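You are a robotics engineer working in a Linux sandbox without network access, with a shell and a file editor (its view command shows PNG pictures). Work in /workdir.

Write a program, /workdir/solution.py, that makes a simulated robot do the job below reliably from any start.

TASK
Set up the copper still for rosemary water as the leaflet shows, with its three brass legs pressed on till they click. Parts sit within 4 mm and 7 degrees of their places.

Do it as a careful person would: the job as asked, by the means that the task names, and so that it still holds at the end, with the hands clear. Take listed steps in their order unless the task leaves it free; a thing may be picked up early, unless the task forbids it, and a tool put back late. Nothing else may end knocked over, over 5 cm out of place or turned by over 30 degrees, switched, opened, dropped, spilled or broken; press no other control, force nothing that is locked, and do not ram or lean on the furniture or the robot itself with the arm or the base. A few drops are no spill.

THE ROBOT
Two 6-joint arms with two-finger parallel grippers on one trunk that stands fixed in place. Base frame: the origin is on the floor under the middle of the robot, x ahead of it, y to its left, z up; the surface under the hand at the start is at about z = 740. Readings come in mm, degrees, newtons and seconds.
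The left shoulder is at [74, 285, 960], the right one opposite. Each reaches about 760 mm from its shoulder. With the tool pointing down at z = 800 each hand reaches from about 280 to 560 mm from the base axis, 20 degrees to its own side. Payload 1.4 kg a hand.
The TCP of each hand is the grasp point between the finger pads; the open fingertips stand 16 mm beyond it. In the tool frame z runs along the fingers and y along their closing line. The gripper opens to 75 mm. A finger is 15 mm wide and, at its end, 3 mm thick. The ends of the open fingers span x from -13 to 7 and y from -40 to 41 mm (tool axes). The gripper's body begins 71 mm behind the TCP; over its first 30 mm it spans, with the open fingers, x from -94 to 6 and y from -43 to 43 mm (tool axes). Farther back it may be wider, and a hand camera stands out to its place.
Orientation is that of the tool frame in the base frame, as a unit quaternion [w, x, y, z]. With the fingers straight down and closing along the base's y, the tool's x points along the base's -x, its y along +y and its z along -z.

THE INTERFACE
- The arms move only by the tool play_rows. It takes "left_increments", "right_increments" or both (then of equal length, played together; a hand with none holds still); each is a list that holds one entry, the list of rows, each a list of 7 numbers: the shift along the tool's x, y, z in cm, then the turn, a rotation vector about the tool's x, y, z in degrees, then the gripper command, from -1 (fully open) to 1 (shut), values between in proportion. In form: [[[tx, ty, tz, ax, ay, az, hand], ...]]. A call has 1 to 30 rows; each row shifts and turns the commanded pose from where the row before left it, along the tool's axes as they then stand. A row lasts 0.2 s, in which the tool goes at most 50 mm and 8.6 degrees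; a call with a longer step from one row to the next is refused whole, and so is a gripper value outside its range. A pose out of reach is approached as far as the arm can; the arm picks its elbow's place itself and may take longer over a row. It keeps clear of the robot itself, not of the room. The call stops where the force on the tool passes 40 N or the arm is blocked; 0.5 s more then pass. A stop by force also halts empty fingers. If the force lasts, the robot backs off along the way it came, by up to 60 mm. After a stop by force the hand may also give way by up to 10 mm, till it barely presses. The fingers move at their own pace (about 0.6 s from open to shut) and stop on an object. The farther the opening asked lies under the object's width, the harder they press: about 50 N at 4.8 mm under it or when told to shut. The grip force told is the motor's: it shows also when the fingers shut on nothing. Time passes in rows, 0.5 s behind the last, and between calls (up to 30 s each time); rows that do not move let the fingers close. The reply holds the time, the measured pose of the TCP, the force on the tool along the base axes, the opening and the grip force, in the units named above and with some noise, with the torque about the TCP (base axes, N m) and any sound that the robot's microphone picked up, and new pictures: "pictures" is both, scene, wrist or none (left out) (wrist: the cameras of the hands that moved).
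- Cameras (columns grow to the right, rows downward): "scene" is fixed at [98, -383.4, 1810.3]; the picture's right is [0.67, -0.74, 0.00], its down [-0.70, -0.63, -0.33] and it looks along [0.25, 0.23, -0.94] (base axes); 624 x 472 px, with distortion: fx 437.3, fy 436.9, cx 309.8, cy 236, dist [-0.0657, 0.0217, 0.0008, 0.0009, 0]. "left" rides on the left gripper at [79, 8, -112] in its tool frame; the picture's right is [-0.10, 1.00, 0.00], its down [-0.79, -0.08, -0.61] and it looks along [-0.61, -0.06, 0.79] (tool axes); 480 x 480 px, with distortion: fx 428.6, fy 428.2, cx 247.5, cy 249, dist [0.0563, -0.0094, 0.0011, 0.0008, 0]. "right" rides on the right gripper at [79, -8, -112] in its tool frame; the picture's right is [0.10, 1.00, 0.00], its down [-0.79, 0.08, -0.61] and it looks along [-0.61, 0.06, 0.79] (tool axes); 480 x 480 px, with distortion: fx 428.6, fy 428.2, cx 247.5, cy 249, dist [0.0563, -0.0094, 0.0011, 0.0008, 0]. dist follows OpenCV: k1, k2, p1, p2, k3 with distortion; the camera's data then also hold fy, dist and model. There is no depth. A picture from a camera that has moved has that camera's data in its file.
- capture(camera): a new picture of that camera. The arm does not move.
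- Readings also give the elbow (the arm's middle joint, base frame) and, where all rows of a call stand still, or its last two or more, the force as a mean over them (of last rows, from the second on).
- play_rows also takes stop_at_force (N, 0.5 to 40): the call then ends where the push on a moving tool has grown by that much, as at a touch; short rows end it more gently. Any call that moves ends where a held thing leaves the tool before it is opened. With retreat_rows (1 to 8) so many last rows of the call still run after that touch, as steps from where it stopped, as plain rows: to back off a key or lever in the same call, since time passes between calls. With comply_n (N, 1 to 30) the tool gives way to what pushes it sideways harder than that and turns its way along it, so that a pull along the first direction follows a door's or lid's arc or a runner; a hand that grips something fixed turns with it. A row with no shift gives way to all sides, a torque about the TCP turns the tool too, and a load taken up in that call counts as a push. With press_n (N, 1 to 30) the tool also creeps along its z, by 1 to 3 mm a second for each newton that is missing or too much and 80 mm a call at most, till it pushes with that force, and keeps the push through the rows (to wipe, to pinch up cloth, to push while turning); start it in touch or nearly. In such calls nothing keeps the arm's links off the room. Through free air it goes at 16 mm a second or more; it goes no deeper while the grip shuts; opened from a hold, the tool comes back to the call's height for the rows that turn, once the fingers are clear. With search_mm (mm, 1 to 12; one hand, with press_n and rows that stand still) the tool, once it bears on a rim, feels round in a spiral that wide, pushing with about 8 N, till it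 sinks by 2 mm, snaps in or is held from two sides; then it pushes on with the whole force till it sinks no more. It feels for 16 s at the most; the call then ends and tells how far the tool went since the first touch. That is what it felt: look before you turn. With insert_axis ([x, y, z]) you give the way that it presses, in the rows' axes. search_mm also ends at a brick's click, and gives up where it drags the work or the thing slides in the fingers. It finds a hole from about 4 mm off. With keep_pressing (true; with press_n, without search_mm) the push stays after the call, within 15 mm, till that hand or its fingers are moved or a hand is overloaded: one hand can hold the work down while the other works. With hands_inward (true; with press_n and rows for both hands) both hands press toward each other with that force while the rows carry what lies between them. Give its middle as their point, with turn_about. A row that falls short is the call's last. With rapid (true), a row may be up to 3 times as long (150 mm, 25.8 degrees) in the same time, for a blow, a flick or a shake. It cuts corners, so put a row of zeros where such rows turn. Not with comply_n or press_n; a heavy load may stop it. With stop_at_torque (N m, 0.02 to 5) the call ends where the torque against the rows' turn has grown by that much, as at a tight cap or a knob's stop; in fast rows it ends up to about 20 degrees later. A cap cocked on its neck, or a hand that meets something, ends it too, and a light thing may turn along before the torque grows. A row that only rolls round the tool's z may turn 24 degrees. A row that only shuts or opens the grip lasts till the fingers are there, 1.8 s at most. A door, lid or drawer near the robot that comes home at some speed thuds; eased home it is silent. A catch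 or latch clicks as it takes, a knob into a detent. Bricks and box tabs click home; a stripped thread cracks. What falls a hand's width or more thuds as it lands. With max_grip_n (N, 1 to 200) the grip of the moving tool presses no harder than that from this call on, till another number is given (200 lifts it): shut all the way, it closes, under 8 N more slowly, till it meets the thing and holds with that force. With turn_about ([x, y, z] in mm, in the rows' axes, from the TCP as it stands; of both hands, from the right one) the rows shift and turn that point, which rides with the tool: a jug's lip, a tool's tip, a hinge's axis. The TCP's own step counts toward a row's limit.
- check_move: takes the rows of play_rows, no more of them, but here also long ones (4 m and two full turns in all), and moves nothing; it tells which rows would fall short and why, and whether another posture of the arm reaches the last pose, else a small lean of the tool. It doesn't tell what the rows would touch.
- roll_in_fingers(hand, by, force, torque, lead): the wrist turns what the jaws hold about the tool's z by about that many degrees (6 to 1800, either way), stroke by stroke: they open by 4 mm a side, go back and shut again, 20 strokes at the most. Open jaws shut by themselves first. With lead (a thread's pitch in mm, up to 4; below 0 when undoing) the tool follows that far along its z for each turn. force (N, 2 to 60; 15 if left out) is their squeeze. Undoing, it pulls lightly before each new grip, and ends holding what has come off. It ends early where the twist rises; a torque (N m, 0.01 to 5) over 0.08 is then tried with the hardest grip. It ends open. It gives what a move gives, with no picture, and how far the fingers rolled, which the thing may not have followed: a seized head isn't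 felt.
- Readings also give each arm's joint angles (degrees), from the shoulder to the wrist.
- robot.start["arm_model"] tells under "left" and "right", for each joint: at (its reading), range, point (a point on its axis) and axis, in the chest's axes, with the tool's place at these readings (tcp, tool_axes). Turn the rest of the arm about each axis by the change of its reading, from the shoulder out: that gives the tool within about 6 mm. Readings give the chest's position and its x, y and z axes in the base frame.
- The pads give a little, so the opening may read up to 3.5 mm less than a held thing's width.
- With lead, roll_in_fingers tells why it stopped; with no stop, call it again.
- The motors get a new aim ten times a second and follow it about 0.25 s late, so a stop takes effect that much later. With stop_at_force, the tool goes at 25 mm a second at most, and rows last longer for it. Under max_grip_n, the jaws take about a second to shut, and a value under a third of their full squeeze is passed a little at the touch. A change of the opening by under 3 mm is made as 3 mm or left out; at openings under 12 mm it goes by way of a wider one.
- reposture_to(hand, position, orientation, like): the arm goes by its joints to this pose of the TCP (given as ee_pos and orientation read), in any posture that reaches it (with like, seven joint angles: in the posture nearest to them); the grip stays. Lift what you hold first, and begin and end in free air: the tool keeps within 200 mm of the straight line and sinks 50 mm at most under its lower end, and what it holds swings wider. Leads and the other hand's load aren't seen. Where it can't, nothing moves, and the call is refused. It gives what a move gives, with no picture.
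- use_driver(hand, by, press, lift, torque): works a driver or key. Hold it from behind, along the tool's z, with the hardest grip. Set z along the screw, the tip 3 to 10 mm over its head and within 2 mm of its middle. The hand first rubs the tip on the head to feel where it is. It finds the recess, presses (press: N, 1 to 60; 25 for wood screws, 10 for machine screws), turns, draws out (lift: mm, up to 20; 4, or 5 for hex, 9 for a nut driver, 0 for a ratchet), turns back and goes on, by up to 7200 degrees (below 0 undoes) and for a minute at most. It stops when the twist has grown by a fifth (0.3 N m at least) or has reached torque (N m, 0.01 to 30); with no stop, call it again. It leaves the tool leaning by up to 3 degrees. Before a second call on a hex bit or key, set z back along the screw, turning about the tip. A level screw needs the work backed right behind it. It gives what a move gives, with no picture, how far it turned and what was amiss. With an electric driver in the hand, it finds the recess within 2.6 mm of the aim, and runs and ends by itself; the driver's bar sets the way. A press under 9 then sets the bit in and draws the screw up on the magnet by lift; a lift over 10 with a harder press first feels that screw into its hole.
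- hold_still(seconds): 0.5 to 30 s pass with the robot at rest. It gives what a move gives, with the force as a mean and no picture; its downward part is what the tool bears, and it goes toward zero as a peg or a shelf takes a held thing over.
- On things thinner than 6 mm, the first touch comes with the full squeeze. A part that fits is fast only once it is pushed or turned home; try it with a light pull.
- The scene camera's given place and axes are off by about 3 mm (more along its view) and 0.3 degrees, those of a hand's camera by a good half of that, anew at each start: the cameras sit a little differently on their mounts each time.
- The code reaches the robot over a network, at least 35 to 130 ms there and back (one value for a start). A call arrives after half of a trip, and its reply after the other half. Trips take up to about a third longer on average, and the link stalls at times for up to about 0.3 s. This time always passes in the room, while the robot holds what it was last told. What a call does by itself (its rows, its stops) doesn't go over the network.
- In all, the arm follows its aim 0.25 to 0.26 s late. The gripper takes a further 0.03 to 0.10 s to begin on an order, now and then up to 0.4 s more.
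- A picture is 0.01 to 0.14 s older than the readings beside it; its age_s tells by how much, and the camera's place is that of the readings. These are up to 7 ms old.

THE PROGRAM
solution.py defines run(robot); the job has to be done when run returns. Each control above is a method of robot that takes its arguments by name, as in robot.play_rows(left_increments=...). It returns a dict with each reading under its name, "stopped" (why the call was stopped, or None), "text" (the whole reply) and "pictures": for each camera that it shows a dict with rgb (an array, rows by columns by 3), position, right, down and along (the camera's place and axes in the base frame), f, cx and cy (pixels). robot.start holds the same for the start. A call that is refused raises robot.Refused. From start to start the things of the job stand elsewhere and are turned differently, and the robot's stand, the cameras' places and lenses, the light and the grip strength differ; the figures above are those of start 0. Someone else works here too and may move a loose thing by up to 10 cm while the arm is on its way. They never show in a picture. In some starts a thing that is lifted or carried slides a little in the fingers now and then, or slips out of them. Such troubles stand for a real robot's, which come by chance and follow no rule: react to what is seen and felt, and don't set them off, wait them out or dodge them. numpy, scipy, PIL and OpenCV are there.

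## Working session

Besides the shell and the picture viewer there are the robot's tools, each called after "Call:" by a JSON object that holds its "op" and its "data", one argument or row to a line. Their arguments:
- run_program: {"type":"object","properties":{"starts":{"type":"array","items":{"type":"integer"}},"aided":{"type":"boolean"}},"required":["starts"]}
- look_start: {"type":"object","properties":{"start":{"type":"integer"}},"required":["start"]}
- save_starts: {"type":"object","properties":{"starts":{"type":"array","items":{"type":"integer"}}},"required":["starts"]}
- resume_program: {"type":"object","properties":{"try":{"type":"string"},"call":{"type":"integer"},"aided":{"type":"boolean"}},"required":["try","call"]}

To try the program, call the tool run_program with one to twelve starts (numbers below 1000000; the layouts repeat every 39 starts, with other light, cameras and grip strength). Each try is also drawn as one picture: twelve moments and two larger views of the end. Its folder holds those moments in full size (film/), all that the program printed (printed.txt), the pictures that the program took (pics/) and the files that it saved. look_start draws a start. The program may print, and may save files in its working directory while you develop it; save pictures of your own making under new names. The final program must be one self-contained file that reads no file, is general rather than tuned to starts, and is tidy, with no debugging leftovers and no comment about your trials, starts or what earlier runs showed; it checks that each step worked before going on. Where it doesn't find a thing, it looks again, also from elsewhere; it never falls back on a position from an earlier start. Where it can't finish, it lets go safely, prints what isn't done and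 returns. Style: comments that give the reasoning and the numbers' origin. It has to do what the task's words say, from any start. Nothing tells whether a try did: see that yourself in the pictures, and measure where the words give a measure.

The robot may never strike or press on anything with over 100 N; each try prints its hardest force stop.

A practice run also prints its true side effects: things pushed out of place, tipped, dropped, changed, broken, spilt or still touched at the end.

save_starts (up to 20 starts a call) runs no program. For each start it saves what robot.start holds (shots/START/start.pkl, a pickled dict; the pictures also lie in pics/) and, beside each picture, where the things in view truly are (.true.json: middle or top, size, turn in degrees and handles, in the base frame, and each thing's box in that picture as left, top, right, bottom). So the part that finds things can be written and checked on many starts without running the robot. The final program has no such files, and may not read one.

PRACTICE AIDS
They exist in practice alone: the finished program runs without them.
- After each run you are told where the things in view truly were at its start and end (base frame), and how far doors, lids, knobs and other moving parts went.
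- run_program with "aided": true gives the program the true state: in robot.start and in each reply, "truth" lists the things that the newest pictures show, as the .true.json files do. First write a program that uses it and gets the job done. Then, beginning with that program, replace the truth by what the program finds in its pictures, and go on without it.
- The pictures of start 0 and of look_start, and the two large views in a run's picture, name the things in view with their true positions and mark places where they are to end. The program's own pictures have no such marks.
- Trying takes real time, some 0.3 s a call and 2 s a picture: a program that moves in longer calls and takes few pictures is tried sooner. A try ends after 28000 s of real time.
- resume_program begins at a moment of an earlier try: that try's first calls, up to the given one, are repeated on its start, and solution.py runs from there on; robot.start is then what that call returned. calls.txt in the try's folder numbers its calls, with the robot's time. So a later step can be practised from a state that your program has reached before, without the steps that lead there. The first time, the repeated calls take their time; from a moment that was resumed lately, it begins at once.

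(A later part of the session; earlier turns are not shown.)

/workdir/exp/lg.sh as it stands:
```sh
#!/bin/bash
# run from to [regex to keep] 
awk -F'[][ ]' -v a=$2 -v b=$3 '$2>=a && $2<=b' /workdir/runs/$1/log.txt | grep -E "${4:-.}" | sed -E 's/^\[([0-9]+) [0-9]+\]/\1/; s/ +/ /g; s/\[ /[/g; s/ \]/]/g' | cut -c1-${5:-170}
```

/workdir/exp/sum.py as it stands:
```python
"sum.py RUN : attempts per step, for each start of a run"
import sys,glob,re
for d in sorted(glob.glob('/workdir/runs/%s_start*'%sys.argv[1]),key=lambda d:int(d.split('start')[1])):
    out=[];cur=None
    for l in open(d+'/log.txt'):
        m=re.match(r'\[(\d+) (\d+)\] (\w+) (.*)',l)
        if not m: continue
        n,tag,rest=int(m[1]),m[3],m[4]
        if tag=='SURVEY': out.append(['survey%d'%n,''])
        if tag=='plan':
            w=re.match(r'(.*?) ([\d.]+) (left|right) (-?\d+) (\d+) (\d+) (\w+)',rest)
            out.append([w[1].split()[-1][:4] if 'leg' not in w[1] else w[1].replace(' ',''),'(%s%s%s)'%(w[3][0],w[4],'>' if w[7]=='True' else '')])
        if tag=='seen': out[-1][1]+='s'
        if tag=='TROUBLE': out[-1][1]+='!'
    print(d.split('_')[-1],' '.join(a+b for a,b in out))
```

```bash
cd /workdir && exp/lg.sh 027_start89 0 400 . 140 | head -70; ls runs | tail -12; nproc; free -g
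```

```text
7 see l plinth q 0.15 e 0.20 n 524 chi 11 [36.3 6.9 13.3 -3. 0.1 0.3]
7 see l plinth q 0.51 e 0.55 n 417 chi 5 [-19.7 -8.5 -5.2 3.2 2.6 -7.]
7 see l plinth q 0.16 e 0.19 n 497 chi 5 [10.4 9.8 -22.6 -2.7 -3.8 -0.8]
7 see l plinth q 0.59 e 0.68 n 415 chi 7 [-10.6 -24.1 -6.6 3.6 1.8 6.2]
12 see r plinth q 0.54 e 0.57 n 316 chi 14 [-5.9 -59. 5.1 -5. 6.9 10.3]
12 see r plinth q 0.80 e 0.82 n 437 chi 3 [30.3 16.8 -7. -1.7 -1.2 -5.8]
12 see r plinth q 0.25 e 0.31 n 307 chi 6 [-19.5 0.2 21.8 -4.4 -1.8 -0.9]
12 see r plinth q 0.66 e 0.71 n 205 chi 25 [41.3 -61.4 8.5 -0.6 -6.4 17.]
17 see l plinth q 0.75 e 0.80 n 444 chi 2 [-3.3 11.2 -4.9 -2.6 3. -0.9]
17 see l plinth q 0.75 e 0.80 n 444 chi 5 [-8.1 24.1 -4.9 -2.4 3.2 -8.8]
17 see l plinth q 0.20 e 0.23 n 508 chi 8 [25.2 -12.6 -7.9 6.4 -3.9 0.6]
17 see l plinth q 0.74 e 0.79 n 443 chi 12 [-4.5 25.1 -5. -2.3 3.4 -16.8]
23 see r plinth q 0.22 e 0.25 n 494 chi 4 [6. -16.6 -5.3 -0.9 -1. -9.8]
23 see r plinth q 0.68 e 0.73 n 476 chi 5 [38.5 0.2 -2.4 -2.2 -0. -5.7]
23 see r plinth q 0.24 e 0.27 n 496 chi 2 [-22.9 19.5 -4.6 0.9 0.7 5.4]
23 see r plinth q 0.68 e 0.73 n 473 chi 4 [38.2 5.5 -2.3 -2.1 -0.2 2.2]
35 see r plinth q 0.72 e 0.77 n 316 chi 6 [18.1 -3.8 -13.3 -2.2 -3.9 1.3]
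35 see r plinth q 0.18 e 0.21 n 251 chi 6 [-13.8 -10.8 -22.7 -2.4 6.1 -5.7]
35 see r plinth q 0.73 e 0.77 n 318 chi 19 [10. 22.2 -13.1 -1.7 -3.9 17.2]
35 see r plinth q 0.61 e 0.68 n 327 chi 7 [11.5 19.8 -3.4 2.6 -0.3 13.2]
48 see r plinth q 0.53 e 0.57 n 147 chi 16 [-31.8 -12.3 -8.8 -2.2 5.7 20.3]
53 see l plinth q 0.22 e 0.25 n 478 chi 4 [-7.9 1.3 -13.8 -2.5 -1.9 2.1]
53 see l plinth q 0.18 e 0.26 n 487 chi 12 [73. -4.8 -13.9 -1.9 -4.5 -4.6]
53 see l plinth q 0.76 e 0.80 n 486 chi 4 [-30. 4.7 -6.4 -3.1 1.2 6.9]
53 see l plinth q 0.76 e 0.80 n 486 chi 2 [-29.1 8.8 -6.4 -3. 1.5 -1.]
58 see r plinth q 0.77 e 0.81 n 496 chi 1 [-6.7 11.7 -3.2 -0.9 -1.7 2.]
58 see r plinth q 0.23 e 0.26 n 459 chi 6 [-14. -15.2 -6.6 -1.4 5.1 2.8]
58 see r plinth q 0.75 e 0.81 n 494 chi 4 [-8.2 10.7 -3.2 -0.8 -1.8 10.]
58 see r plinth q 0.77 e 0.81 n 498 chi 3 [-15.4 2.1 -3.2 -1.1 -1.6 -5.9]
58 Traceback (most recent call last):
58 END cpu 10 rss 152 0 
026_start122
026_start123
026_start148
026_start150
026_start151
026_start154
027_start80
027_start82
027_start86
027_start89
027_start91
027_start94
2
               total        used        free      shared  buff/cache   available
Mem:               3           0           3           0           0           3
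Swap:              0           0           0
```

```bash
cd /workdir && cat exp/show.py exp/dev.py exp/truth.py; ls shots | head -50 | tr '\n' ' '
```

```text
exec(open('/workdir/exp/dev.py').read())
"show.py RUN n,n,n [kind|-] [size] : crops with and without dots"
L=load(sys.argv[1]);ns=[int(x) for x in sys.argv[2].split(',')];name=sys.argv[3] if len(sys.argv)>3 and sys.argv[3]!='-' else None
size=int(sys.argv[4]) if len(sys.argv)>4 else 300
S=[s for s in L['snaps'] if s['n'] in ns]
def crop(s):
    n=[g['name'] for g in s['sights'] if name and g['name'].startswith(name)]
    return around(s,n[0],1.7) if n else None
ims=[overlay(s,dots=False,crop=crop(s),size=size) for s in S]+[overlay(s,crop=crop(s),size=size) for s in S]
montage(ims,len(S))
import pickle,sys,json,glob,time,os
for f in sorted(glob.glob('/workdir/src/*.py')): exec(compile(open(f).read(),f,'exec'))
np.set_printoptions(precision=2,suppress=True,linewidth=200)
exec(open('/workdir/exp/devlib.py').read())
exec(open('/workdir/exp/snap.py').read())
exec(open('/workdir/exp/dev.py').read())
"truth.py RUN FROM TO name1 name2 : true and believed offset of name1 against name2"
NAMES={'still plinth':'plinth','copper boiler':'boiler','red seal':'seal','copper column':'column','herb basket':'herb basket','copper dome':'dome','blue bottle':'bottle','drip cone':'drip cone','cooler cradle':'cradle','copper cooler':'cooler','copper coil':'coil','arched pipe':'pipe','dial thermometer':'thermometer','brass leg':'leg','still kit board':'board'}
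KINDS={k.name:k for k in list(globals().values()) if isinstance(k,Kind)}
L=pickle.load(open('/workdir/runs/'+sys.argv[1]+'/log.pkl','rb'));a,b=sys.argv[4:6];known={}
for s in L['snaps']:
    for t in s['truth'] or []: known.setdefault(NAMES.get(t['name']),[]);
    cur={}
    for t in s['truth'] or []: cur.setdefault(NAMES.get(t['name']),[]).append(t)
    known.update(cur)
    if not int(sys.argv[2])<=s['n']<=int(sys.argv[3]): continue
    mid=lambda n,T: apply(T,KINDS[n].shape.centre*[0,0,1])
    pairs=[(mid(a,T),T,mid(b,U)) for n,T in s['things'] if n==a for m,U in s['things'] if m==b and U is not T]
    if not pairs or not known.get(a) or not known.get(b): continue
    p,T,q=min(pairs,key=lambda x:norm(x[0]-x[2]))
    ta=min(known[a],key=lambda t:norm(t['centre']-p));tb=min(known[b],key=lambda t:norm(t['centre']-q))
    d=np.subtract(ta['centre'],tb['centre'])
    print(s['n'],s['side'][0],'true',d.round(1),'tilt',ta.get('tilt',0),' err',(p-q-d).round(1),'tilt %.1f'%angle(T[:3,2],Z),'' if a in cur else '(old)',' '.join('%s%.2f'%(x['name'][:3],x['q']) for x in s['sights']))
0 1 10 11 12 13 14 15 16 17 18 19 2 20 21 22 23 24 25 26 27 28 29 3 30 31 32 33 34 35 36 37 38 4 5 6 7 8 9 
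```

```bash
cd /workdir && python exp/show.py 027_start89 7,12,17,23,53,58 - 260
```

```text
(no output)
```

View /workdir/v/o.png

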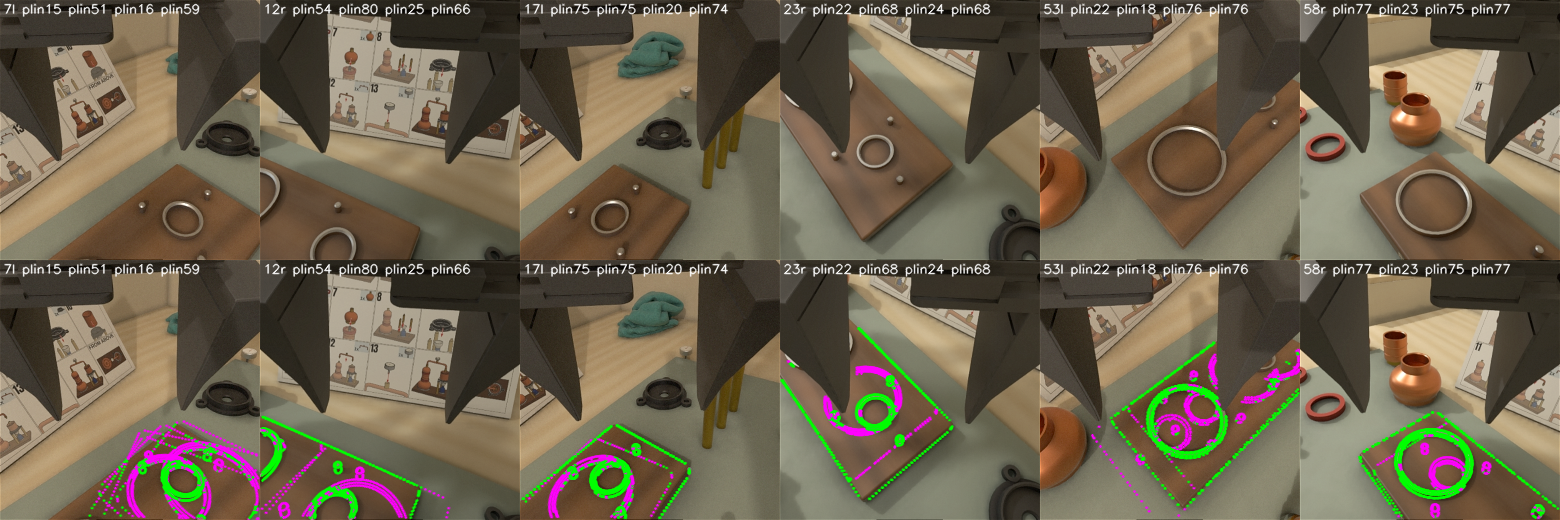

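```bash
cd /workdir && cat src/b_shape.py
```

```text
# ----------------------------------------------------------------------------------------------
# Shapes: turned pieces and convex blocks. They give the edges seen from a point (to be matched
# with a picture), what a ray hits (to tell what is hidden) and distances (to keep clear).
# ----------------------------------------------------------------------------------------------
MAT, TABLE, WOOD, COPPER, BRASS, RED, BLUE, STEEL, BLACK, WHITE, HERB, MIRROR, OTHER = range(13)


class Lathe:
    """A profile of (radius, height[, material]) corners turned about the z axis of `at`.

    It runs outward along the foot, up the outside and inward over the top. A material holds
    from its corner on. A plain piece shows no edge but its silhouette; `trust` weighs its edges."""

    def __init__(self, *corners, at=np.eye(4), plain=False, trust=1.0):
        self.at, self.plain, self.trust = at, plain, trust
        self.rz = np.array([c[:2] for c in corners], float)
        materials = [corners[0][2]]
        for corner in corners[1:-1]:
            materials.append(corner[2] if len(corner) > 2 else materials[-1])
        self.material = np.array(materials)


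def rod(start, end, radius, material):
    along = np.subtract(end, start)
    return Lathe((0, 0, material), (radius, 0), (radius, norm(along)), (0, norm(along)),
                 at=pose(swing(Z, along), start), plain=True)


class Hull:
    def __init__(self, corners, material):
        self.corners, self.material = np.array(corners, float), material
        self.planes = np.unique(ConvexHull(self.corners).equations.round(6), axis=0)


class Box(Hull):
    """With a `rounding` (the radius of its edges) a box shows its silhouette as edges."""

    def __init__(self, low, high, material=OTHER, rounding=0.0):
        self.low, self.high, self.rounding = np.array(low, float), np.array(high, float), rounding
        super().__init__(list(itertools.product(*zip(self.low + rounding / 4, self.high - rounding / 4))), material)


class Shape:
    SPACING = 1.5       # mm between edge samples: about 4 px at the fingers

    def __init__(self, *pieces):
        self.hulls = [p for p in pieces if isinstance(p, Hull)]
        self.lathes = [p for p in pieces if isinstance(p, Lathe)]
        strips = [(p.at[:3, 3], p.at[:3, 2], p.rz[i], p.rz[i + 1], p.material[i], p.trust)
                  for p in self.lathes for i in range(len(p.material))]
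        self.origin, self.axis, self.start, self.end, self.material, strip_trust = map(np.array, zip(*strips))
        self.length = norm(self.end - self.start)
        self.normal = unit(self.end - self.start)[:, ::-1] * [1, -1]
        rows = [row for piece in self.lathes for row in self._circles(piece)]
        rows += [row for box in self.hulls if getattr(box, "rounding", 0) for row in self._box_edges(box)]
        self.points, self.tangents, self.face_a, self.face_b, self.sharp, self.rounding, trust = map(
            np.concatenate, zip(*rows))
        counts = (self.length / self.SPACING).round().astype(int) * (self.normal[:, 0] > 0.05)
        self.limb_strip = np.repeat(np.arange(len(counts)), counts)
        self.limb_share = np.concatenate([(np.arange(n) + 0.5) / max(n, 1) for n in counts])
        self.trust = np.r_[trust, np.tile(strip_trust[self.limb_strip], 2)]
        self.corners = np.concatenate([self.points] + [hull.corners for hull in self.hulls])
        self.low, self.high = self.corners.min(0), self.corners.max(0)
        self.centre = (self.low + self.high) / 2
        self.radius = norm(self.corners - self.centre).max() + 1

    def skin(self):
        """A few points spread evenly over the surface, each the farthest from those before it."""
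        points = self.edges(self.centre + [1e4, 0, 0])[0]
        chosen, far = [], norm(points - self.centre)
        for _ in range(48):
            chosen.append(points[far.argmax()])
            far = np.minimum(far, norm(points - chosen[-1]))
        return np.array(chosen)

    def _circles(self, piece):
        """Points on the circle of each corner, with the faces that meet there."""
        normals = unit(np.diff(piece.rz, axis=0))[:, ::-1] * [1, -1]
        closed = np.allclose(piece.rz[0], piece.rz[-1])
        for i, (r, z) in enumerate(piece.rz[:-1] if closed else piece.rz):
            if r < 0.5:
                continue
            a, b = (i - 1, i) if closed else (max(i - 1, 0), min(i, len(normals) - 1))
            sharp = not piece.plain and (
                a == b or normals[a] @ normals[b] < 0.85 or piece.material[a] != piece.material[b])
            turn = np.linspace(0, 360, max(16, int(2 * np.pi * r / self.SPACING)), endpoint=False)
            out, up = direction(turn) @ piece.at[:3, :3].T, piece.at[:3, 2]
            yield (piece.at[:3, 3] + r * out + z * up, np.cross(up, out), normals[a, 0] * out + normals[a, 1] * up,
                   normals[b, 0] * out + normals[b, 1] * up, np.full(len(out), sharp), np.zeros(len(out)),
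                   np.full(len(out), piece.trust))

    def _box_edges(self, box):
        ends = np.array([box.low + box.rounding, box.high - box.rounding])
        for (k, i, j), a, b in itertools.product(((0, 1, 2), (1, 2, 0), (2, 0, 1)), (0, 1), (0, 1)):
            count = int((box.high - box.low)[k] / 3 / self.SPACING + 0.25)
            points, ones = np.zeros((count, 3)), np.ones((count, 1))
            points[:, k] = np.linspace(*ends[:, k], count + 2)[1:-1]
            points[:, i], points[:, j] = ends[a, i], ends[b, j]
            yield (points, ones * np.eye(3)[k], ones * (2 * a - 1) * np.eye(3)[i], ones * (2 * b - 1) * np.eye(3)[j],
                   np.full(count, False), np.full(count, box.rounding), np.ones(count))

    def edges(self, eye):
        """Points, tangents and whether each is an edge as seen from `eye` (nothing hidden yet)."""
        sight = eye - self.points
        front_a, front_b = np.sum(self.face_a * sight, 1) > 0, np.sum(self.face_b * sight, 1) > 0
        rim = unit(np.cross(self.tangents, sight))
        rim *= (self.rounding * np.sign(np.sum(rim * (self.face_a + self.face_b), 1)))[:, None]
        points, tangents = [self.points + rim], [self.tangents]
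        active = [(front_a != front_b) | self.sharp & front_a]
        # A cone's silhouette is the pair of its lines along which the normal is square to the sight.
        i = self.limb_strip
        axis, (nr, nz), run = self.axis[i], self.normal[i].T, (self.end - self.start)[i]
        r, z = (self.start[i] + self.limb_share[:, None] * run).T
        height = np.sum((eye - self.origin[i]) * axis, 1)
        toward = eye - self.origin[i] - height[:, None] * axis
        cosine = (r - nz * (height - z) / nr) / np.maximum(norm(toward), 1e-6)
        sine = np.sqrt(np.clip(1 - cosine ** 2, 0, 1))
        for sign in (-1, 1):
            out = cosine[:, None] * unit(toward) + sign * sine[:, None] * np.cross(axis, unit(toward))
            points.append(self.origin[i] + r[:, None] * out + z[:, None] * axis)
            tangents.append(unit(run[:, :1] * out + run[:, 1:] * axis))
            active.append(sine > 0)
        return np.concatenate(points), np.concatenate(tangents), np.concatenate(active)

    def hit(self, eye, rays):
        """Distance to, and material of, the first surface along each unit ray from `eye`."""
        distance, material = np.full(len(rays), np.inf), np.full(len(rays), OTHER)
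        offset = self.centre - eye
        near = np.flatnonzero(offset @ offset - np.maximum(rays @ offset, 0) ** 2 < self.radius ** 2)
        if not len(near):
            return distance, material
        rays = rays[near]
        with np.errstate(all="ignore"):
            # On a strip nr * r = k - nz * z; squared, this is a quadratic along the ray.
            (nr, nz), e = self.normal.T, eye - self.origin
            ez, dz = np.sum(e * self.axis, 1), rays @ self.axis.T
            dd, ed, ee = 1 - dz * dz, rays @ e.T - ez * dz, np.sum(e * e, 1) - ez * ez
            k = np.sum(self.normal * self.start, 1) - nz * ez
            a, b, c = nr * nr * dd - (nz * dz) ** 2, nr * nr * ed + k * nz * dz, nr * nr * ee - k * k
            t = (-b - np.sign(nr) * np.sqrt(np.where(nr == 0, 0, b * b - a * c))) / a
            r, z = np.sqrt(ee + t * (2 * ed + t * dd)) - self.start[:, 0], ez + t * dz - self.start[:, 1]
            along = z * nr - r * nz
            t = np.where((t > 0) & (along >= 0) & (along <= self.length) & (abs(r * nr + z * nz) < 0.02), t, np.inf)
            best, kind = t.min(1), self.material[t.argmin(1)]
            for hull in self.hulls:
                slope = hull.planes[:, :3] @ rays.T
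                t = -(hull.planes @ np.r_[eye, 1])[:, None] / slope
                enter, leave = np.where(slope < 0, t, -np.inf).max(0), np.where(slope >= 0, t, np.inf).min(0)
                first = (enter < leave) & (enter > 0) & (enter < best)
                best, kind = np.where(first, enter, best), np.where(first, hull.material, kind)
        distance[near], material[near] = best, kind
        return distance, material

    def distance(self, points, reach):
        """How far each point lies outside (negative: inside); `reach` stands for anything farther."""
        result = np.full(len(points), float(reach))
        near = np.flatnonzero(np.all((points > self.low - reach) & (points < self.high + reach), 1))
        if not len(near):
            return result
        p = points[near]
        z = p @ self.axis.T - np.sum(self.origin * self.axis, 1)
        square = np.sum(p * p, 1)[:, None] - 2 * p @ self.origin.T + np.sum(self.origin ** 2, 1)
        r, z = np.sqrt(np.maximum(square - z * z, 0)) - self.start[:, 0], z - self.start[:, 1]
        (nr, nz), rows = self.normal.T, np.arange(len(p))
        along, out = z * nr - r * nz, r * nr + z * nz
        beyond = along - np.clip(along, 0, self.length)
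        nearest = (out * out + 1.01 * beyond * beyond).argmin(1)
        out, beyond = out[rows, nearest], beyond[rows, nearest]
        best = np.hypot(out, beyond) * np.where(out < -abs(beyond), -1, 1)
        for hull in self.hulls:
            best = np.minimum(best, (hull.planes[:, :3] @ p.T + hull.planes[:, 3:]).max(0))
        result[near] = np.minimum(best, reach)
        return result


def trace(scene, rays):
    """Distance, material and index of the first of the (shape, pose) along each ray from the origin."""
    distance, material, index = np.full(len(rays), np.inf), np.full(len(rays), OTHER), np.full(len(rays), -1)
    for k, (shape, T) in enumerate(scene):
        d, m = shape.hit(-T[:3, 3] @ T[:3, :3], rays @ T[:3, :3])
        first = d < distance
        distance[first], material[first], index[first] = d[first], m[first], k
    return distance, material, index


def distance_to(scene, points, reach):
    flat, best = points.reshape(-1, 3), np.full(points.size // 3, float(reach))
    low, high = flat.min(0), flat.max(0)
    for shape, T in scene:
        centre = apply(T, shape.centre)
        if norm(centre - np.clip(centre, low, high)) < shape.radius + reach:
            best = np.minimum(best, shape.distance((flat - T[:3, 3]) @ T[:3, :3], reach))
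    return best.reshape(points.shape[:-1])


# The hand in the tool's frame, after the task's figures and triangulation in the cameras' pictures.
# Sections of a finger: z, x of its back edge, x of its front edge, thickness.
FINGER = np.array([[15, -5, 5.5, 2.6], [10, -12, 6, 3.3], [-7, -26, 6.5, 6.2], [-20, -37, 7, 10.6],
                   [-45, -60, 7, 21], [-62, -94, 7, 26]])


@functools.lru_cache(maxsize=None)
def hand_shape(opening):
    """Fingers and the plate that they run on come first: they are what the hand's camera sees."""
    half = opening / 2
    fingers = [Hull([(x, sign * (half + y), z) for z, back, front, thick in FINGER[i:i + 2]
                     for x in (back, front) for y in (0, thick)], BLACK)
               for sign in (-1, 1) for i in range(len(FINGER) - 1)]
    wide = max(45, half + 26)
    return Shape(*fingers, Box((-94, -wide, -88), (7, wide, -61), BLACK), Box((-98, -15, -115), (-70, 15, -88), BLACK),
                 Box((64, -22, -134), (102, 22, -98), BLACK), rod((-44, 0, -200), (-44, 0, -88), 30, BLACK),
                 rod((-20, 0, -118), (70, 0, -118), 9, BLACK))


@functools.lru_cache(maxsize=None)
def hand_balls(opening):
    """Rows of x, y, z, radius that fill the hand, the finer the nearer the fingertips."""
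    balls = []
    for z in (13.7, 10, 5, -1, -8, -17, -28, -41, -54):
        back, front, thick = (np.interp(-z, -FINGER[:, 0], FINGER[:, k]) for k in (1, 2, 3))
        for x in np.linspace(back + thick / 2, front - thick / 2, 3 if z > 10 else 4):
            balls += [(x, sign * (opening + thick) / 2, z, thick / 2) for sign in (-1, 1)]
    wide = max(45, opening / 2 + 26) - 13
    balls += [(x, y, -74, 15) for x in np.linspace(-81, -6, 4) for y in np.linspace(-wide, wide, 5)]
    balls += [(-44, 0, z, 33) for z in (-110, -140, -170)] + [(-84, 0, -102, 18)]
    balls += [(x, 0, -118, 12) for x in (0, 20, 40, 60)] + [(83, y, -116, 21) for y in (-7, 7)]
    return np.array(balls)


def link_balls(points, axes):
    """Balls along upper arm, forearm and wrist, and on the motor of joint 5, which sticks out."""
    centres = [points[..., j, :] * (1 - t) + points[..., j + 1, :] * t
               for j, shares in ((1, (0.5, 0.75, 1)), (2, (0.2, 0.4, 0.6, 0.8, 1)), (3, (0.5,))) for t in shares]
    centres.append(points[..., 4, :] - 58 * axes[..., 4, :])
    return np.stack(centres, -2), np.array([45, 45, 55, 55, 50, 45, 42, 42, 38, 40])
```

```bash
cd /workdir && cat src/a_kin.py; cat exp/snap.py
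```

```text
import contextlib
import functools
import itertools

import cv2
import numpy as np
from scipy.linalg import block_diag
from scipy.sparse.csgraph import dijkstra
from scipy.spatial import ConvexHull, cKDTree
from scipy.spatial.transform import Rotation

# ----------------------------------------------------------------------------------------------
# Poses are 4x4 matrices (mm) and angles are degrees. A "step" is a shift and a rotation vector
# in a pose's own axes, as in the robot's rows.
# ----------------------------------------------------------------------------------------------
X, Y, Z = np.eye(3)
RAD = np.pi / 180
DOWN = np.diag([-1.0, 1, -1])       # the tool with its fingers down, closing along the base's y


def norm(v):
    return np.sqrt(np.sum(np.square(v), -1))


def unit(v):
    return v / np.maximum(norm(v), 1e-9)[..., None]


def angle(a, b):
    return np.degrees(np.arccos(np.clip(np.sum(unit(a) * unit(b), -1), -1, 1)))


def skew(v):
    return np.array([[0, -v[2], v[1]], [v[2], 0, -v[0]], [-v[1], v[0], 0]])


def rot(vector):
    return Rotation.from_rotvec(vector, degrees=True).as_matrix()


def about(axis, degrees):
    a, K = np.asarray(degrees, float)[..., None, None] * RAD, skew(axis)
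    return np.eye(3) + np.sin(a) * K + (1 - np.cos(a)) * (K @ K)


def swing(a, b):
    """The shortest turn that takes direction a to direction b."""
    axis = np.cross(a, b)
    if norm(axis) < 1e-9:
        axis = np.cross(a, X if abs(unit(a)[0]) < 0.9 else Y)
    return rot(unit(axis) * angle(a, b))


def pose(R=np.eye(3), p=(0, 0, 0)):
    R, p = np.asarray(R, float), np.asarray(p, float)
    T = np.zeros(np.broadcast_shapes(R.shape[:-2], p.shape[:-1]) + (4, 4))
    T[..., :3, :3], T[..., :3, 3], T[..., 3, 3] = R, p, 1
    return T


def inv(T):
    R = np.swapaxes(T[..., :3, :3], -1, -2)
    return pose(R, -(R @ T[..., :3, 3:])[..., 0])


def apply(T, points):
    return np.asarray(points, float) @ np.swapaxes(T[..., :3, :3], -1, -2) + (
        T[:3, 3] if T.ndim == 2 else T[..., None, :3, 3])


def shifted(T, by):
    return pose(T[..., :3, :3], T[..., :3, 3] + by)


def stepped(T, step):
    return T @ pose(rot(step[..., 3:]), step[..., :3])


def gap(A, B):
    """The step that takes A to B."""
    T = inv(A) @ B
    return np.concatenate([T[..., :3, 3], Rotation.from_matrix(T[..., :3, :3]).as_rotvec(degrees=True)], -1)


def adjoint(T):
    """Turns a small step of T into the same motion as a step of the frame that T is given in."""
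    R = T[:3, :3]
    return np.block([[R, skew(T[:3, 3]) @ R * RAD], [np.zeros((3, 3)), R]])


def heading(v):
    return np.degrees(np.arctan2(v[..., 1], v[..., 0]))


def direction(azimuth, elevation=0.0):
    a, e = np.broadcast_arrays(np.multiply(azimuth, RAD), np.multiply(elevation, RAD))
    return np.stack([np.cos(a) * np.cos(e), np.sin(a) * np.cos(e), np.sin(e)], -1)


def grid(*axes):
    """All combinations of the values, one flat array for each axis."""
    return [a.ravel() for a in np.meshgrid(*axes, indexing="ij")]


# ----------------------------------------------------------------------------------------------
# The arm, from its shoulder. These figures are robot.start["arm_model"] turned to the readings
# HOME. The two arms are alike but for the sense of joints 1, 5 and 6; the code counts as the
# right arm does, and leaves out the idle third entry of the readings.
# ----------------------------------------------------------------------------------------------
HOME = np.array([0.0, 0, 90, 90, 90, 0])
POINTS = np.array([[0.0, 0, 0], [20, 0, 0], [20, 0, 264], [265, 0, 324], [265, 0, 250], [265, 0, 250]])
AXES = np.array([Z, Y, Y, Y, -X, -Z])
TCP_HOME = pose(DOWN, [221, 0, 83.7])
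SHOULDER = {"left": pose(p=[60, 300, 960]), "right": pose(p=[60, -300, 960])}
LOW = np.array([-140.0, -88, 2, -88, 2, -118])
HIGH = np.array([140.0, 118, 175, 88, 178, 118])


def forward(q):
    """The tool's pose at joint angles q, and each joint's point and axis."""
    T, points, axes = pose(p=np.zeros(q.shape[:-1] + (3,))), [], []
    for j in range(6):
        points.append(T[..., :3, :3] @ POINTS[j] + T[..., :3, 3])
        axes.append(T[..., :3, :3] @ AXES[j])
        R = about(AXES[j], q[..., j] - HOME[j])
        T = T @ pose(R, POINTS[j] - R @ POINTS[j])
    return T @ TCP_HOME, np.stack(points, -2), np.stack(axes, -2)


def twists(q):
    """Column j is the step of the shoulder's frame that moves the tool as a degree of joint j does."""
    _, points, axes = forward(q)
    return np.c_[np.cross(points, axes) * RAD, axes].T


def inverse(T):
    """Joint angles (elbow up) for tool poses T; nan where out of reach.

    Joints 2 to 4 are parallel and the axes of 5 and 6 meet, so that point lies in the upright
    plane through the shoulder, which gives joint 1; the rest is a triangle in that plane."""
    R = T[..., :3, :3]
    wrist = T[..., :3, 3] + R @ (DOWN @ (POINTS[5] - TCP_HOME[:3, 3]))
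    q1 = np.arctan2(wrist[..., 1], wrist[..., 0])
    out = direction(q1 / RAD)
    lateral = np.einsum("...i,...ij->...j", np.cross(Z, out), R)
    q5 = np.arccos(np.clip(lateral[..., 2], -1, 1))
    q6 = np.arctan2(lateral[..., 0], lateral[..., 1])
    pitch = np.arctan2(-np.sum(R[..., 2] * out, -1), -R[..., 2, 2])
    drop, upper, fore = POINTS[3, 2] - POINTS[4, 2], POINTS[2, 2], POINTS[3] - POINTS[2]
    r = np.sum(wrist * out, -1) + drop * np.sin(pitch) - POINTS[1, 0]
    z = wrist[..., 2] + drop * np.cos(pitch)
    cosine = (r * r + z * z - upper ** 2 - fore @ fore) / (2 * upper * norm(fore))
    bend = np.arccos(np.where(abs(cosine) <= 1, cosine, np.nan))
    q2 = np.arctan2(r, z) - np.arctan2(norm(fore) * np.sin(bend), upper + norm(fore) * np.cos(bend))
    q3 = bend + np.arctan2(fore[2], fore[0])
    q = np.degrees(np.stack([q1, q2, q3, pitch + np.pi - q2 - q3, q5, q6], -1))
    return (q + 180) % 360 - 180


def gravity_torques(q):
    """N m about each joint, for masses (kg) guessed from the links' sizes; only the trend matters."""
    T, points, axes = forward(q)
    torques = np.zeros(q.shape)
    for mass, at, last in ((1.5, points[..., 1:3, :].mean(-2), 1), (1.0, points[..., 2:4, :].mean(-2), 2),
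                           (0.5, points[..., 3, :], 2), (0.4, points[..., 4, :], 3),
                           (0.9, points[..., 4, :] + 70 * T[..., :3, 2], 5)):
        moment = np.cross(at[..., None, :] - points, -Z) * mass * 9.81e-3
        torques += np.sum(moment * axes, -1) * (np.arange(6) <= last)
    return torques
def load(run):
    run=run if run.startswith('/') else '/workdir/runs/'+run
    L=pickle.load(open(run+'/log.pkl','rb'))
    fs=sorted([f[:-4] for f in glob.glob(run+'/pics/*.png') if 'scene' not in f and '/000_' not in f],key=lambda f:int(f.split('/')[-1].split('_')[0]))
    fs=fs[len(fs)-len(L['snaps']):] if len(fs)>len(L['snaps']) else fs
    for s,f in zip(L['snaps'],fs):
        assert f.endswith(s['side']),(f,s['side'])
        s['file']=f;s['run']=run
    return L
def picture(s):
    f=s['file'];d=json.load(open(f+'.json'));d['rgb']=cv2.imread(f+'.png')[:,:,::-1]
    return Picture(d,s['mount'],round(s['width']))
def raw(s): return cv2.imread(s['file']+'.png')
def overlay(s,scale=1,dots=True,crop=None,size=480,gamma=0.75,label=True):
    im=raw(s);im=(255*(im/255)**gamma).astype(np.uint8)
    x0,y0,w=crop if crop else (0,0,480);k=size/w
    M=np.array([[k,0,(0.5-x0)*k-0.5],[0,k,(0.5-y0)*k-0.5]]);im=cv2.warpAffine(im,M,(size,size),flags=cv2.INTER_CUBIC)
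    if dots:
        for g in s['sights']:
            for u,f in zip(g['uv'],g['found']):
                cv2.circle(im,tuple(int(v) for v in (M@[*u,1])*16),int(16*0.7),(0,255,0) if f>0.3 else (255,0,255),-1,cv2.LINE_AA,4)
    im=np.ascontiguousarray(im[::-1,::-1])
    if label: cv2.putText(im,f"{s['n']}{s['side'][0]} "+' '.join('%s%.0f'%(g['name'][:4],100*g['q']) for g in s['sights'])[:int(size/9)],(3,13),0,0.42,(255,255,255),1,cv2.LINE_AA)
    return im
def around(s,name=None,margin=1.15):
    g=[g for g in s['sights'] if name in (None,g['name'])]
    if not g: return None
    uv=np.concatenate([x['uv'] for x in g[:1]]);c=(uv.min(0)+uv.max(0))/2;w=max(np.ptp(uv,axis=0).max()*margin+16,60)
    return (c[0]-w/2,c[1]-w/2,w)
```

```bash
cd /workdir && ls runs/026_start122; for r in 020 024 025 026; do python exp/sum.py $r | cut -c1-260; done; grep -h TROUBLE runs/02[0456]_start*/log.txt | sed -E 's/^\[[0-9 ]+\] TROUBLE //' | sort | uniq -c | sort -rn
```

```text
calls.txt
film
film.png
log.pkl
log.txt
pics
printed.txt
solution.py
state_1015.pkl
state_1087.pkl
state_220.pkl
state_256.pkl
state_298.pkl
state_304.pkl
state_350.pkl
state_438.pkl
state_496.pkl
state_549.pkl
state_595.pkl
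state_637.pkl
state_694.pkl
state_739.pkl
state_783.pkl
state_841.pkl
state_900.pkl
state_956.pkl
start3 survey206 boil(l20)s bott(r10)s seal(l20)s cone(r20)s colu(l120>) colu(l80)s bask(r20)s seal(l20)s dome(l30)s leg1(r10)s leg2(r10)s leg3(r10)s crad(r10)s cool(r10)s coil(r20)s pipe(r20)s ther(r30)s
start7 survey283 boil(l30)s bott(r10)s seal(r20)s cone(r10)s colu(l140>) colu(l70)s bask(r20)s seal(r30)s dome(l80)s leg1(r10)s leg2(r10)s leg3(r20)s crad(r20)s cool(r20)s coil(r30)s pipe(r30)s ther(r30)s
start14 survey291 boil(l30)s bott(r-100>) bott(r60)s seal(l30)s cone(r30)s colu(l30)s bask(r30)s seal(r40)s dome(l80)s leg1(r20)s leg2(r20)s leg3(r10)s crad(r20)s cool(r20)s coil(r40)s pipe(r30)ss ther(r40)s
start23 survey205 boil(l10)s bott(r10)s seal(l20)s cone(r10)s colu(l10)s bask(l20)s seal(l20)s dome(l20)s leg1(r20)s leg2(r20)s leg3(r10)s crad(r10)s cool(r30)s coil(r70)s pipe(l30)s ther(r30)s
start30 survey183 boil(l50)s bott(l30)s seal(l50)! seal(r50)s cone(r40)s colu(l140>) colu(l80)s bask(r40)s seal(l50)s dome(r60)s leg1(l50)s leg2(r30)ss leg3(r50)ssssss!ssssss!ssssss!! leg3(l40)s crad(r40)ss cool(r50)s coil(l70)s! pipe(r50)s ther(r50)! ther(r50
start35 survey227 boil(l10)s bott(l10)! bott(r0)s seal(l10)s cone(r50)s colu(l10)s bask(l10)s seal(l10)s dome(l20)s leg1(l20)s leg2(l30)s leg3(r20)s crad(r20)s cool(r20)s coil(r60)s pipe(l20)s ther(r50)! ther(r40)s
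start39 survey218 boil(l20)s bott(r0)! bott(r0)! bott(r-20)s seal(l20)s cone(r10)s colu(l20)! colu(r30)! colu(l20)! colu(l50)s bask(r20)s seal(l20)sss dome(r30)s leg1(r10)s leg2(r10)s leg3(r10)s crad(r10)s cool(r30)s coil(r30)s pipe(r20)s ther(r30)! ther(r30)!
start40 survey199 boil(l20)s bott(r10)s seal(l20)s cone(r10)s colu(l70)s bask(r20)s seal(l30)s dome(l30)s leg1(r20)s leg2(r10)s leg3(r20)! leg3(r0)s crad(r10)s cool(r10)s coil(r30)s pipe(r30)ss ther(r30)! ther(r30)! ther(r50)s
start44 
start48 survey268 boil(l50)s bott(r30)s seal(l50)! seal(r40)s cone(r30)s colu(l110>) colu(l90)s bask(r50)s seal(l50)s dome(l60)s leg1(r30)s leg2(r40)s leg3(r30)s crad(r30)s cool(r40)s coil(r50)s pipe(r50)ss ther(r50)s
start49 survey170 boil(l20)s bott(r30)s seal(l20)! seal(l40)s cone(l50)s colu(l30)s bask(l30)s seal(l20)s dome(l90)s leg1(r30)s leg2(r40)s leg3(l30)s crad(r40)s cool(r40)s coil(r50)s pipe(l40)sss ther(r50)s
start51 survey219 boil(l10)s bott(r0)s seal(l20)s cone(r10)s colu(l10)s bask(l20)s seal(l20)s dome(r50)s leg1(r20)s leg2(r10)s leg3(r10)s crad(r10)! crad(r30)s cool(r10)s coil(r30)s pipe(r20)s ther(r30)s
start64 
start66 
start71 
start72 
start75 
start76 
start103 survey222 boil(l10)s bott(l-90>) bott(r70)s seal(l20)s cone(r10)s colu(l10)s bask(l20)s seal(l10)s dome(l20)s leg1(r20)s leg2(r20)s leg3(r10)s crad(r20)s cool(r20)s coil(r80)s! pipe(l30)s ther(r40)s
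start105 survey308 boil(l10)s bott(r10)s seal(l20)! seal(l40)s cone(r10)s colu(l70)s bask(l20)s seal(l20)s dome(l40)s leg1(r20)s leg2(r20)s leg3(r10)s crad(r20)s cool(r20)s coil(r30)s pipe(l30)ss ther(r-60)! ther(r-60)! ther(r-100>) ther(r60)s
start110 survey193 boil(l30)s bott(l20)s seal(l30)s cone(r20)s colu(l40)s bask(r30)s seal(r40)s dome(l40)ss leg1(r30)s leg2(r20)s leg3(r30)s crad(r30)s cool(r30)! cool(r50)s coil(r40)s pipe(r30)s ther(r40)s
start111 
start114 survey339 boil(l10)s bott(r10)s seal(r20)s cone(r20)s colu(l120>) colu(l70)s bask(r20)s seal(l20)s dome(l80)s leg1(r10)s leg2(r10)s leg3(r20)s crad(r10)s cool(r10)s coil(r30)s pipe(r20)s ther(r30)s
start116 survey195 boil(r40)s bott(r10)s seal(r20)s cone(r10)s colu(l40)s bask(r20)s seal(l50)ss dome(l50)s leg1(r20)s leg2(r10)s leg3(r20)s crad(r20)s cool(r20)s coil(r90)s pipe(r30)s ther(r30)s
start122 survey220 boil(l10)! boil(l30)s bott(r10)! bott(r-10)s seal(l10)sss cone(r20)s colu(l30)s bask(l20)s seal(l20)s dome(l20)s leg1(r20)s leg2(r30)s leg3(r10)s crad(r20)s cool(r20)s coil(r30)s pipe(r50)ss ther(l40)s
start123 survey194 boil(l20)s bott(r10)s seal(l20)s cone(r20)s colu(l120>) colu(l70)s bask(r20)s seal(l30)s dome(l30)s leg1(r20)s leg2(r10)s leg3(r20)s crad(r10)s cool(r20)s coil(r30)s pipe(r30)s ther(r30)s
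start148 survey183 boil(l30)s bott(r20)s seal(r20)s cone(r10)s colu(l120>) colu(l80)s bask(r20)s seal(r50)s dome(l40)s leg1(r10)s leg2(r10)s leg3(r10)s crad(r20)s cool(r20)s coil(r20)s pipe(r20)ss ther(r30)s
start150 survey200 boil(l20)s bott(r0)! bott(r0)! bott(r0)! bott(r-20)s seal(r20)s cone(r10)s colu(l90)s bask(r20)s seal(l0>) seal(r20)s dome(l30)s leg1(r20)s leg2(r10)s leg3(r10)s crad(r10)! crad(r30)s cool(r10)s coil(r30)s pipe(r30)s ther(r-30)s
start151 survey192 boil(l10)s bott(l20)ss seal(l20)s cone(r20)sss colu(l70)s bask(l20)s seal(l10)s dome(l20)s leg1(r20)s leg2(l30)s leg3(r20)s crad(r20)s cool(r30)s coil(l40)s pipe(l30)ss ther(r50)s
start154 survey182 boil(l60)s bott(l40)s seal(r40)s cone(l50)s colu(l60)s bask(r50)s seal(l60)s dome(r60)s leg1(r50)s leg2(r40)s leg3(r60)ss crad(r50)s!s cool(r50)s coil(r60)s pipe(r60)s ther(r60)s
      6 the thermometer is not where it was
      3 the seal is not where it was
      3 the right arm stopped: out of reach
      3 the leg 3 does not go in
      3 the bottle is not where it was
      2 the thermometer lies otherwise than it seemed
      2 the coil is not where it was
      2 the bottle lies otherwise than it seemed
      1 the right arm stopped: stopped in row 9 (right hand): the held thing left the tool; the commanded pose is now the measured one
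      1 the right arm stopped: stopped in row 10 (right hand): the held thing left the tool; the commanded pose is now the measured one
      1 the leg 3 cannot be seated as it is held
      1 the left arm stopped: stopped in row 12 (left hand): the held thing left the tool; the commanded pose is now the measured one
      1 the fingers shut to 0 mm on the column
      1 the dome is not where it was
      1 the cradle is not where it was
      1 the cooler is not where it was
      1 the column is not where it was
      1 the boiler is not where it was
```

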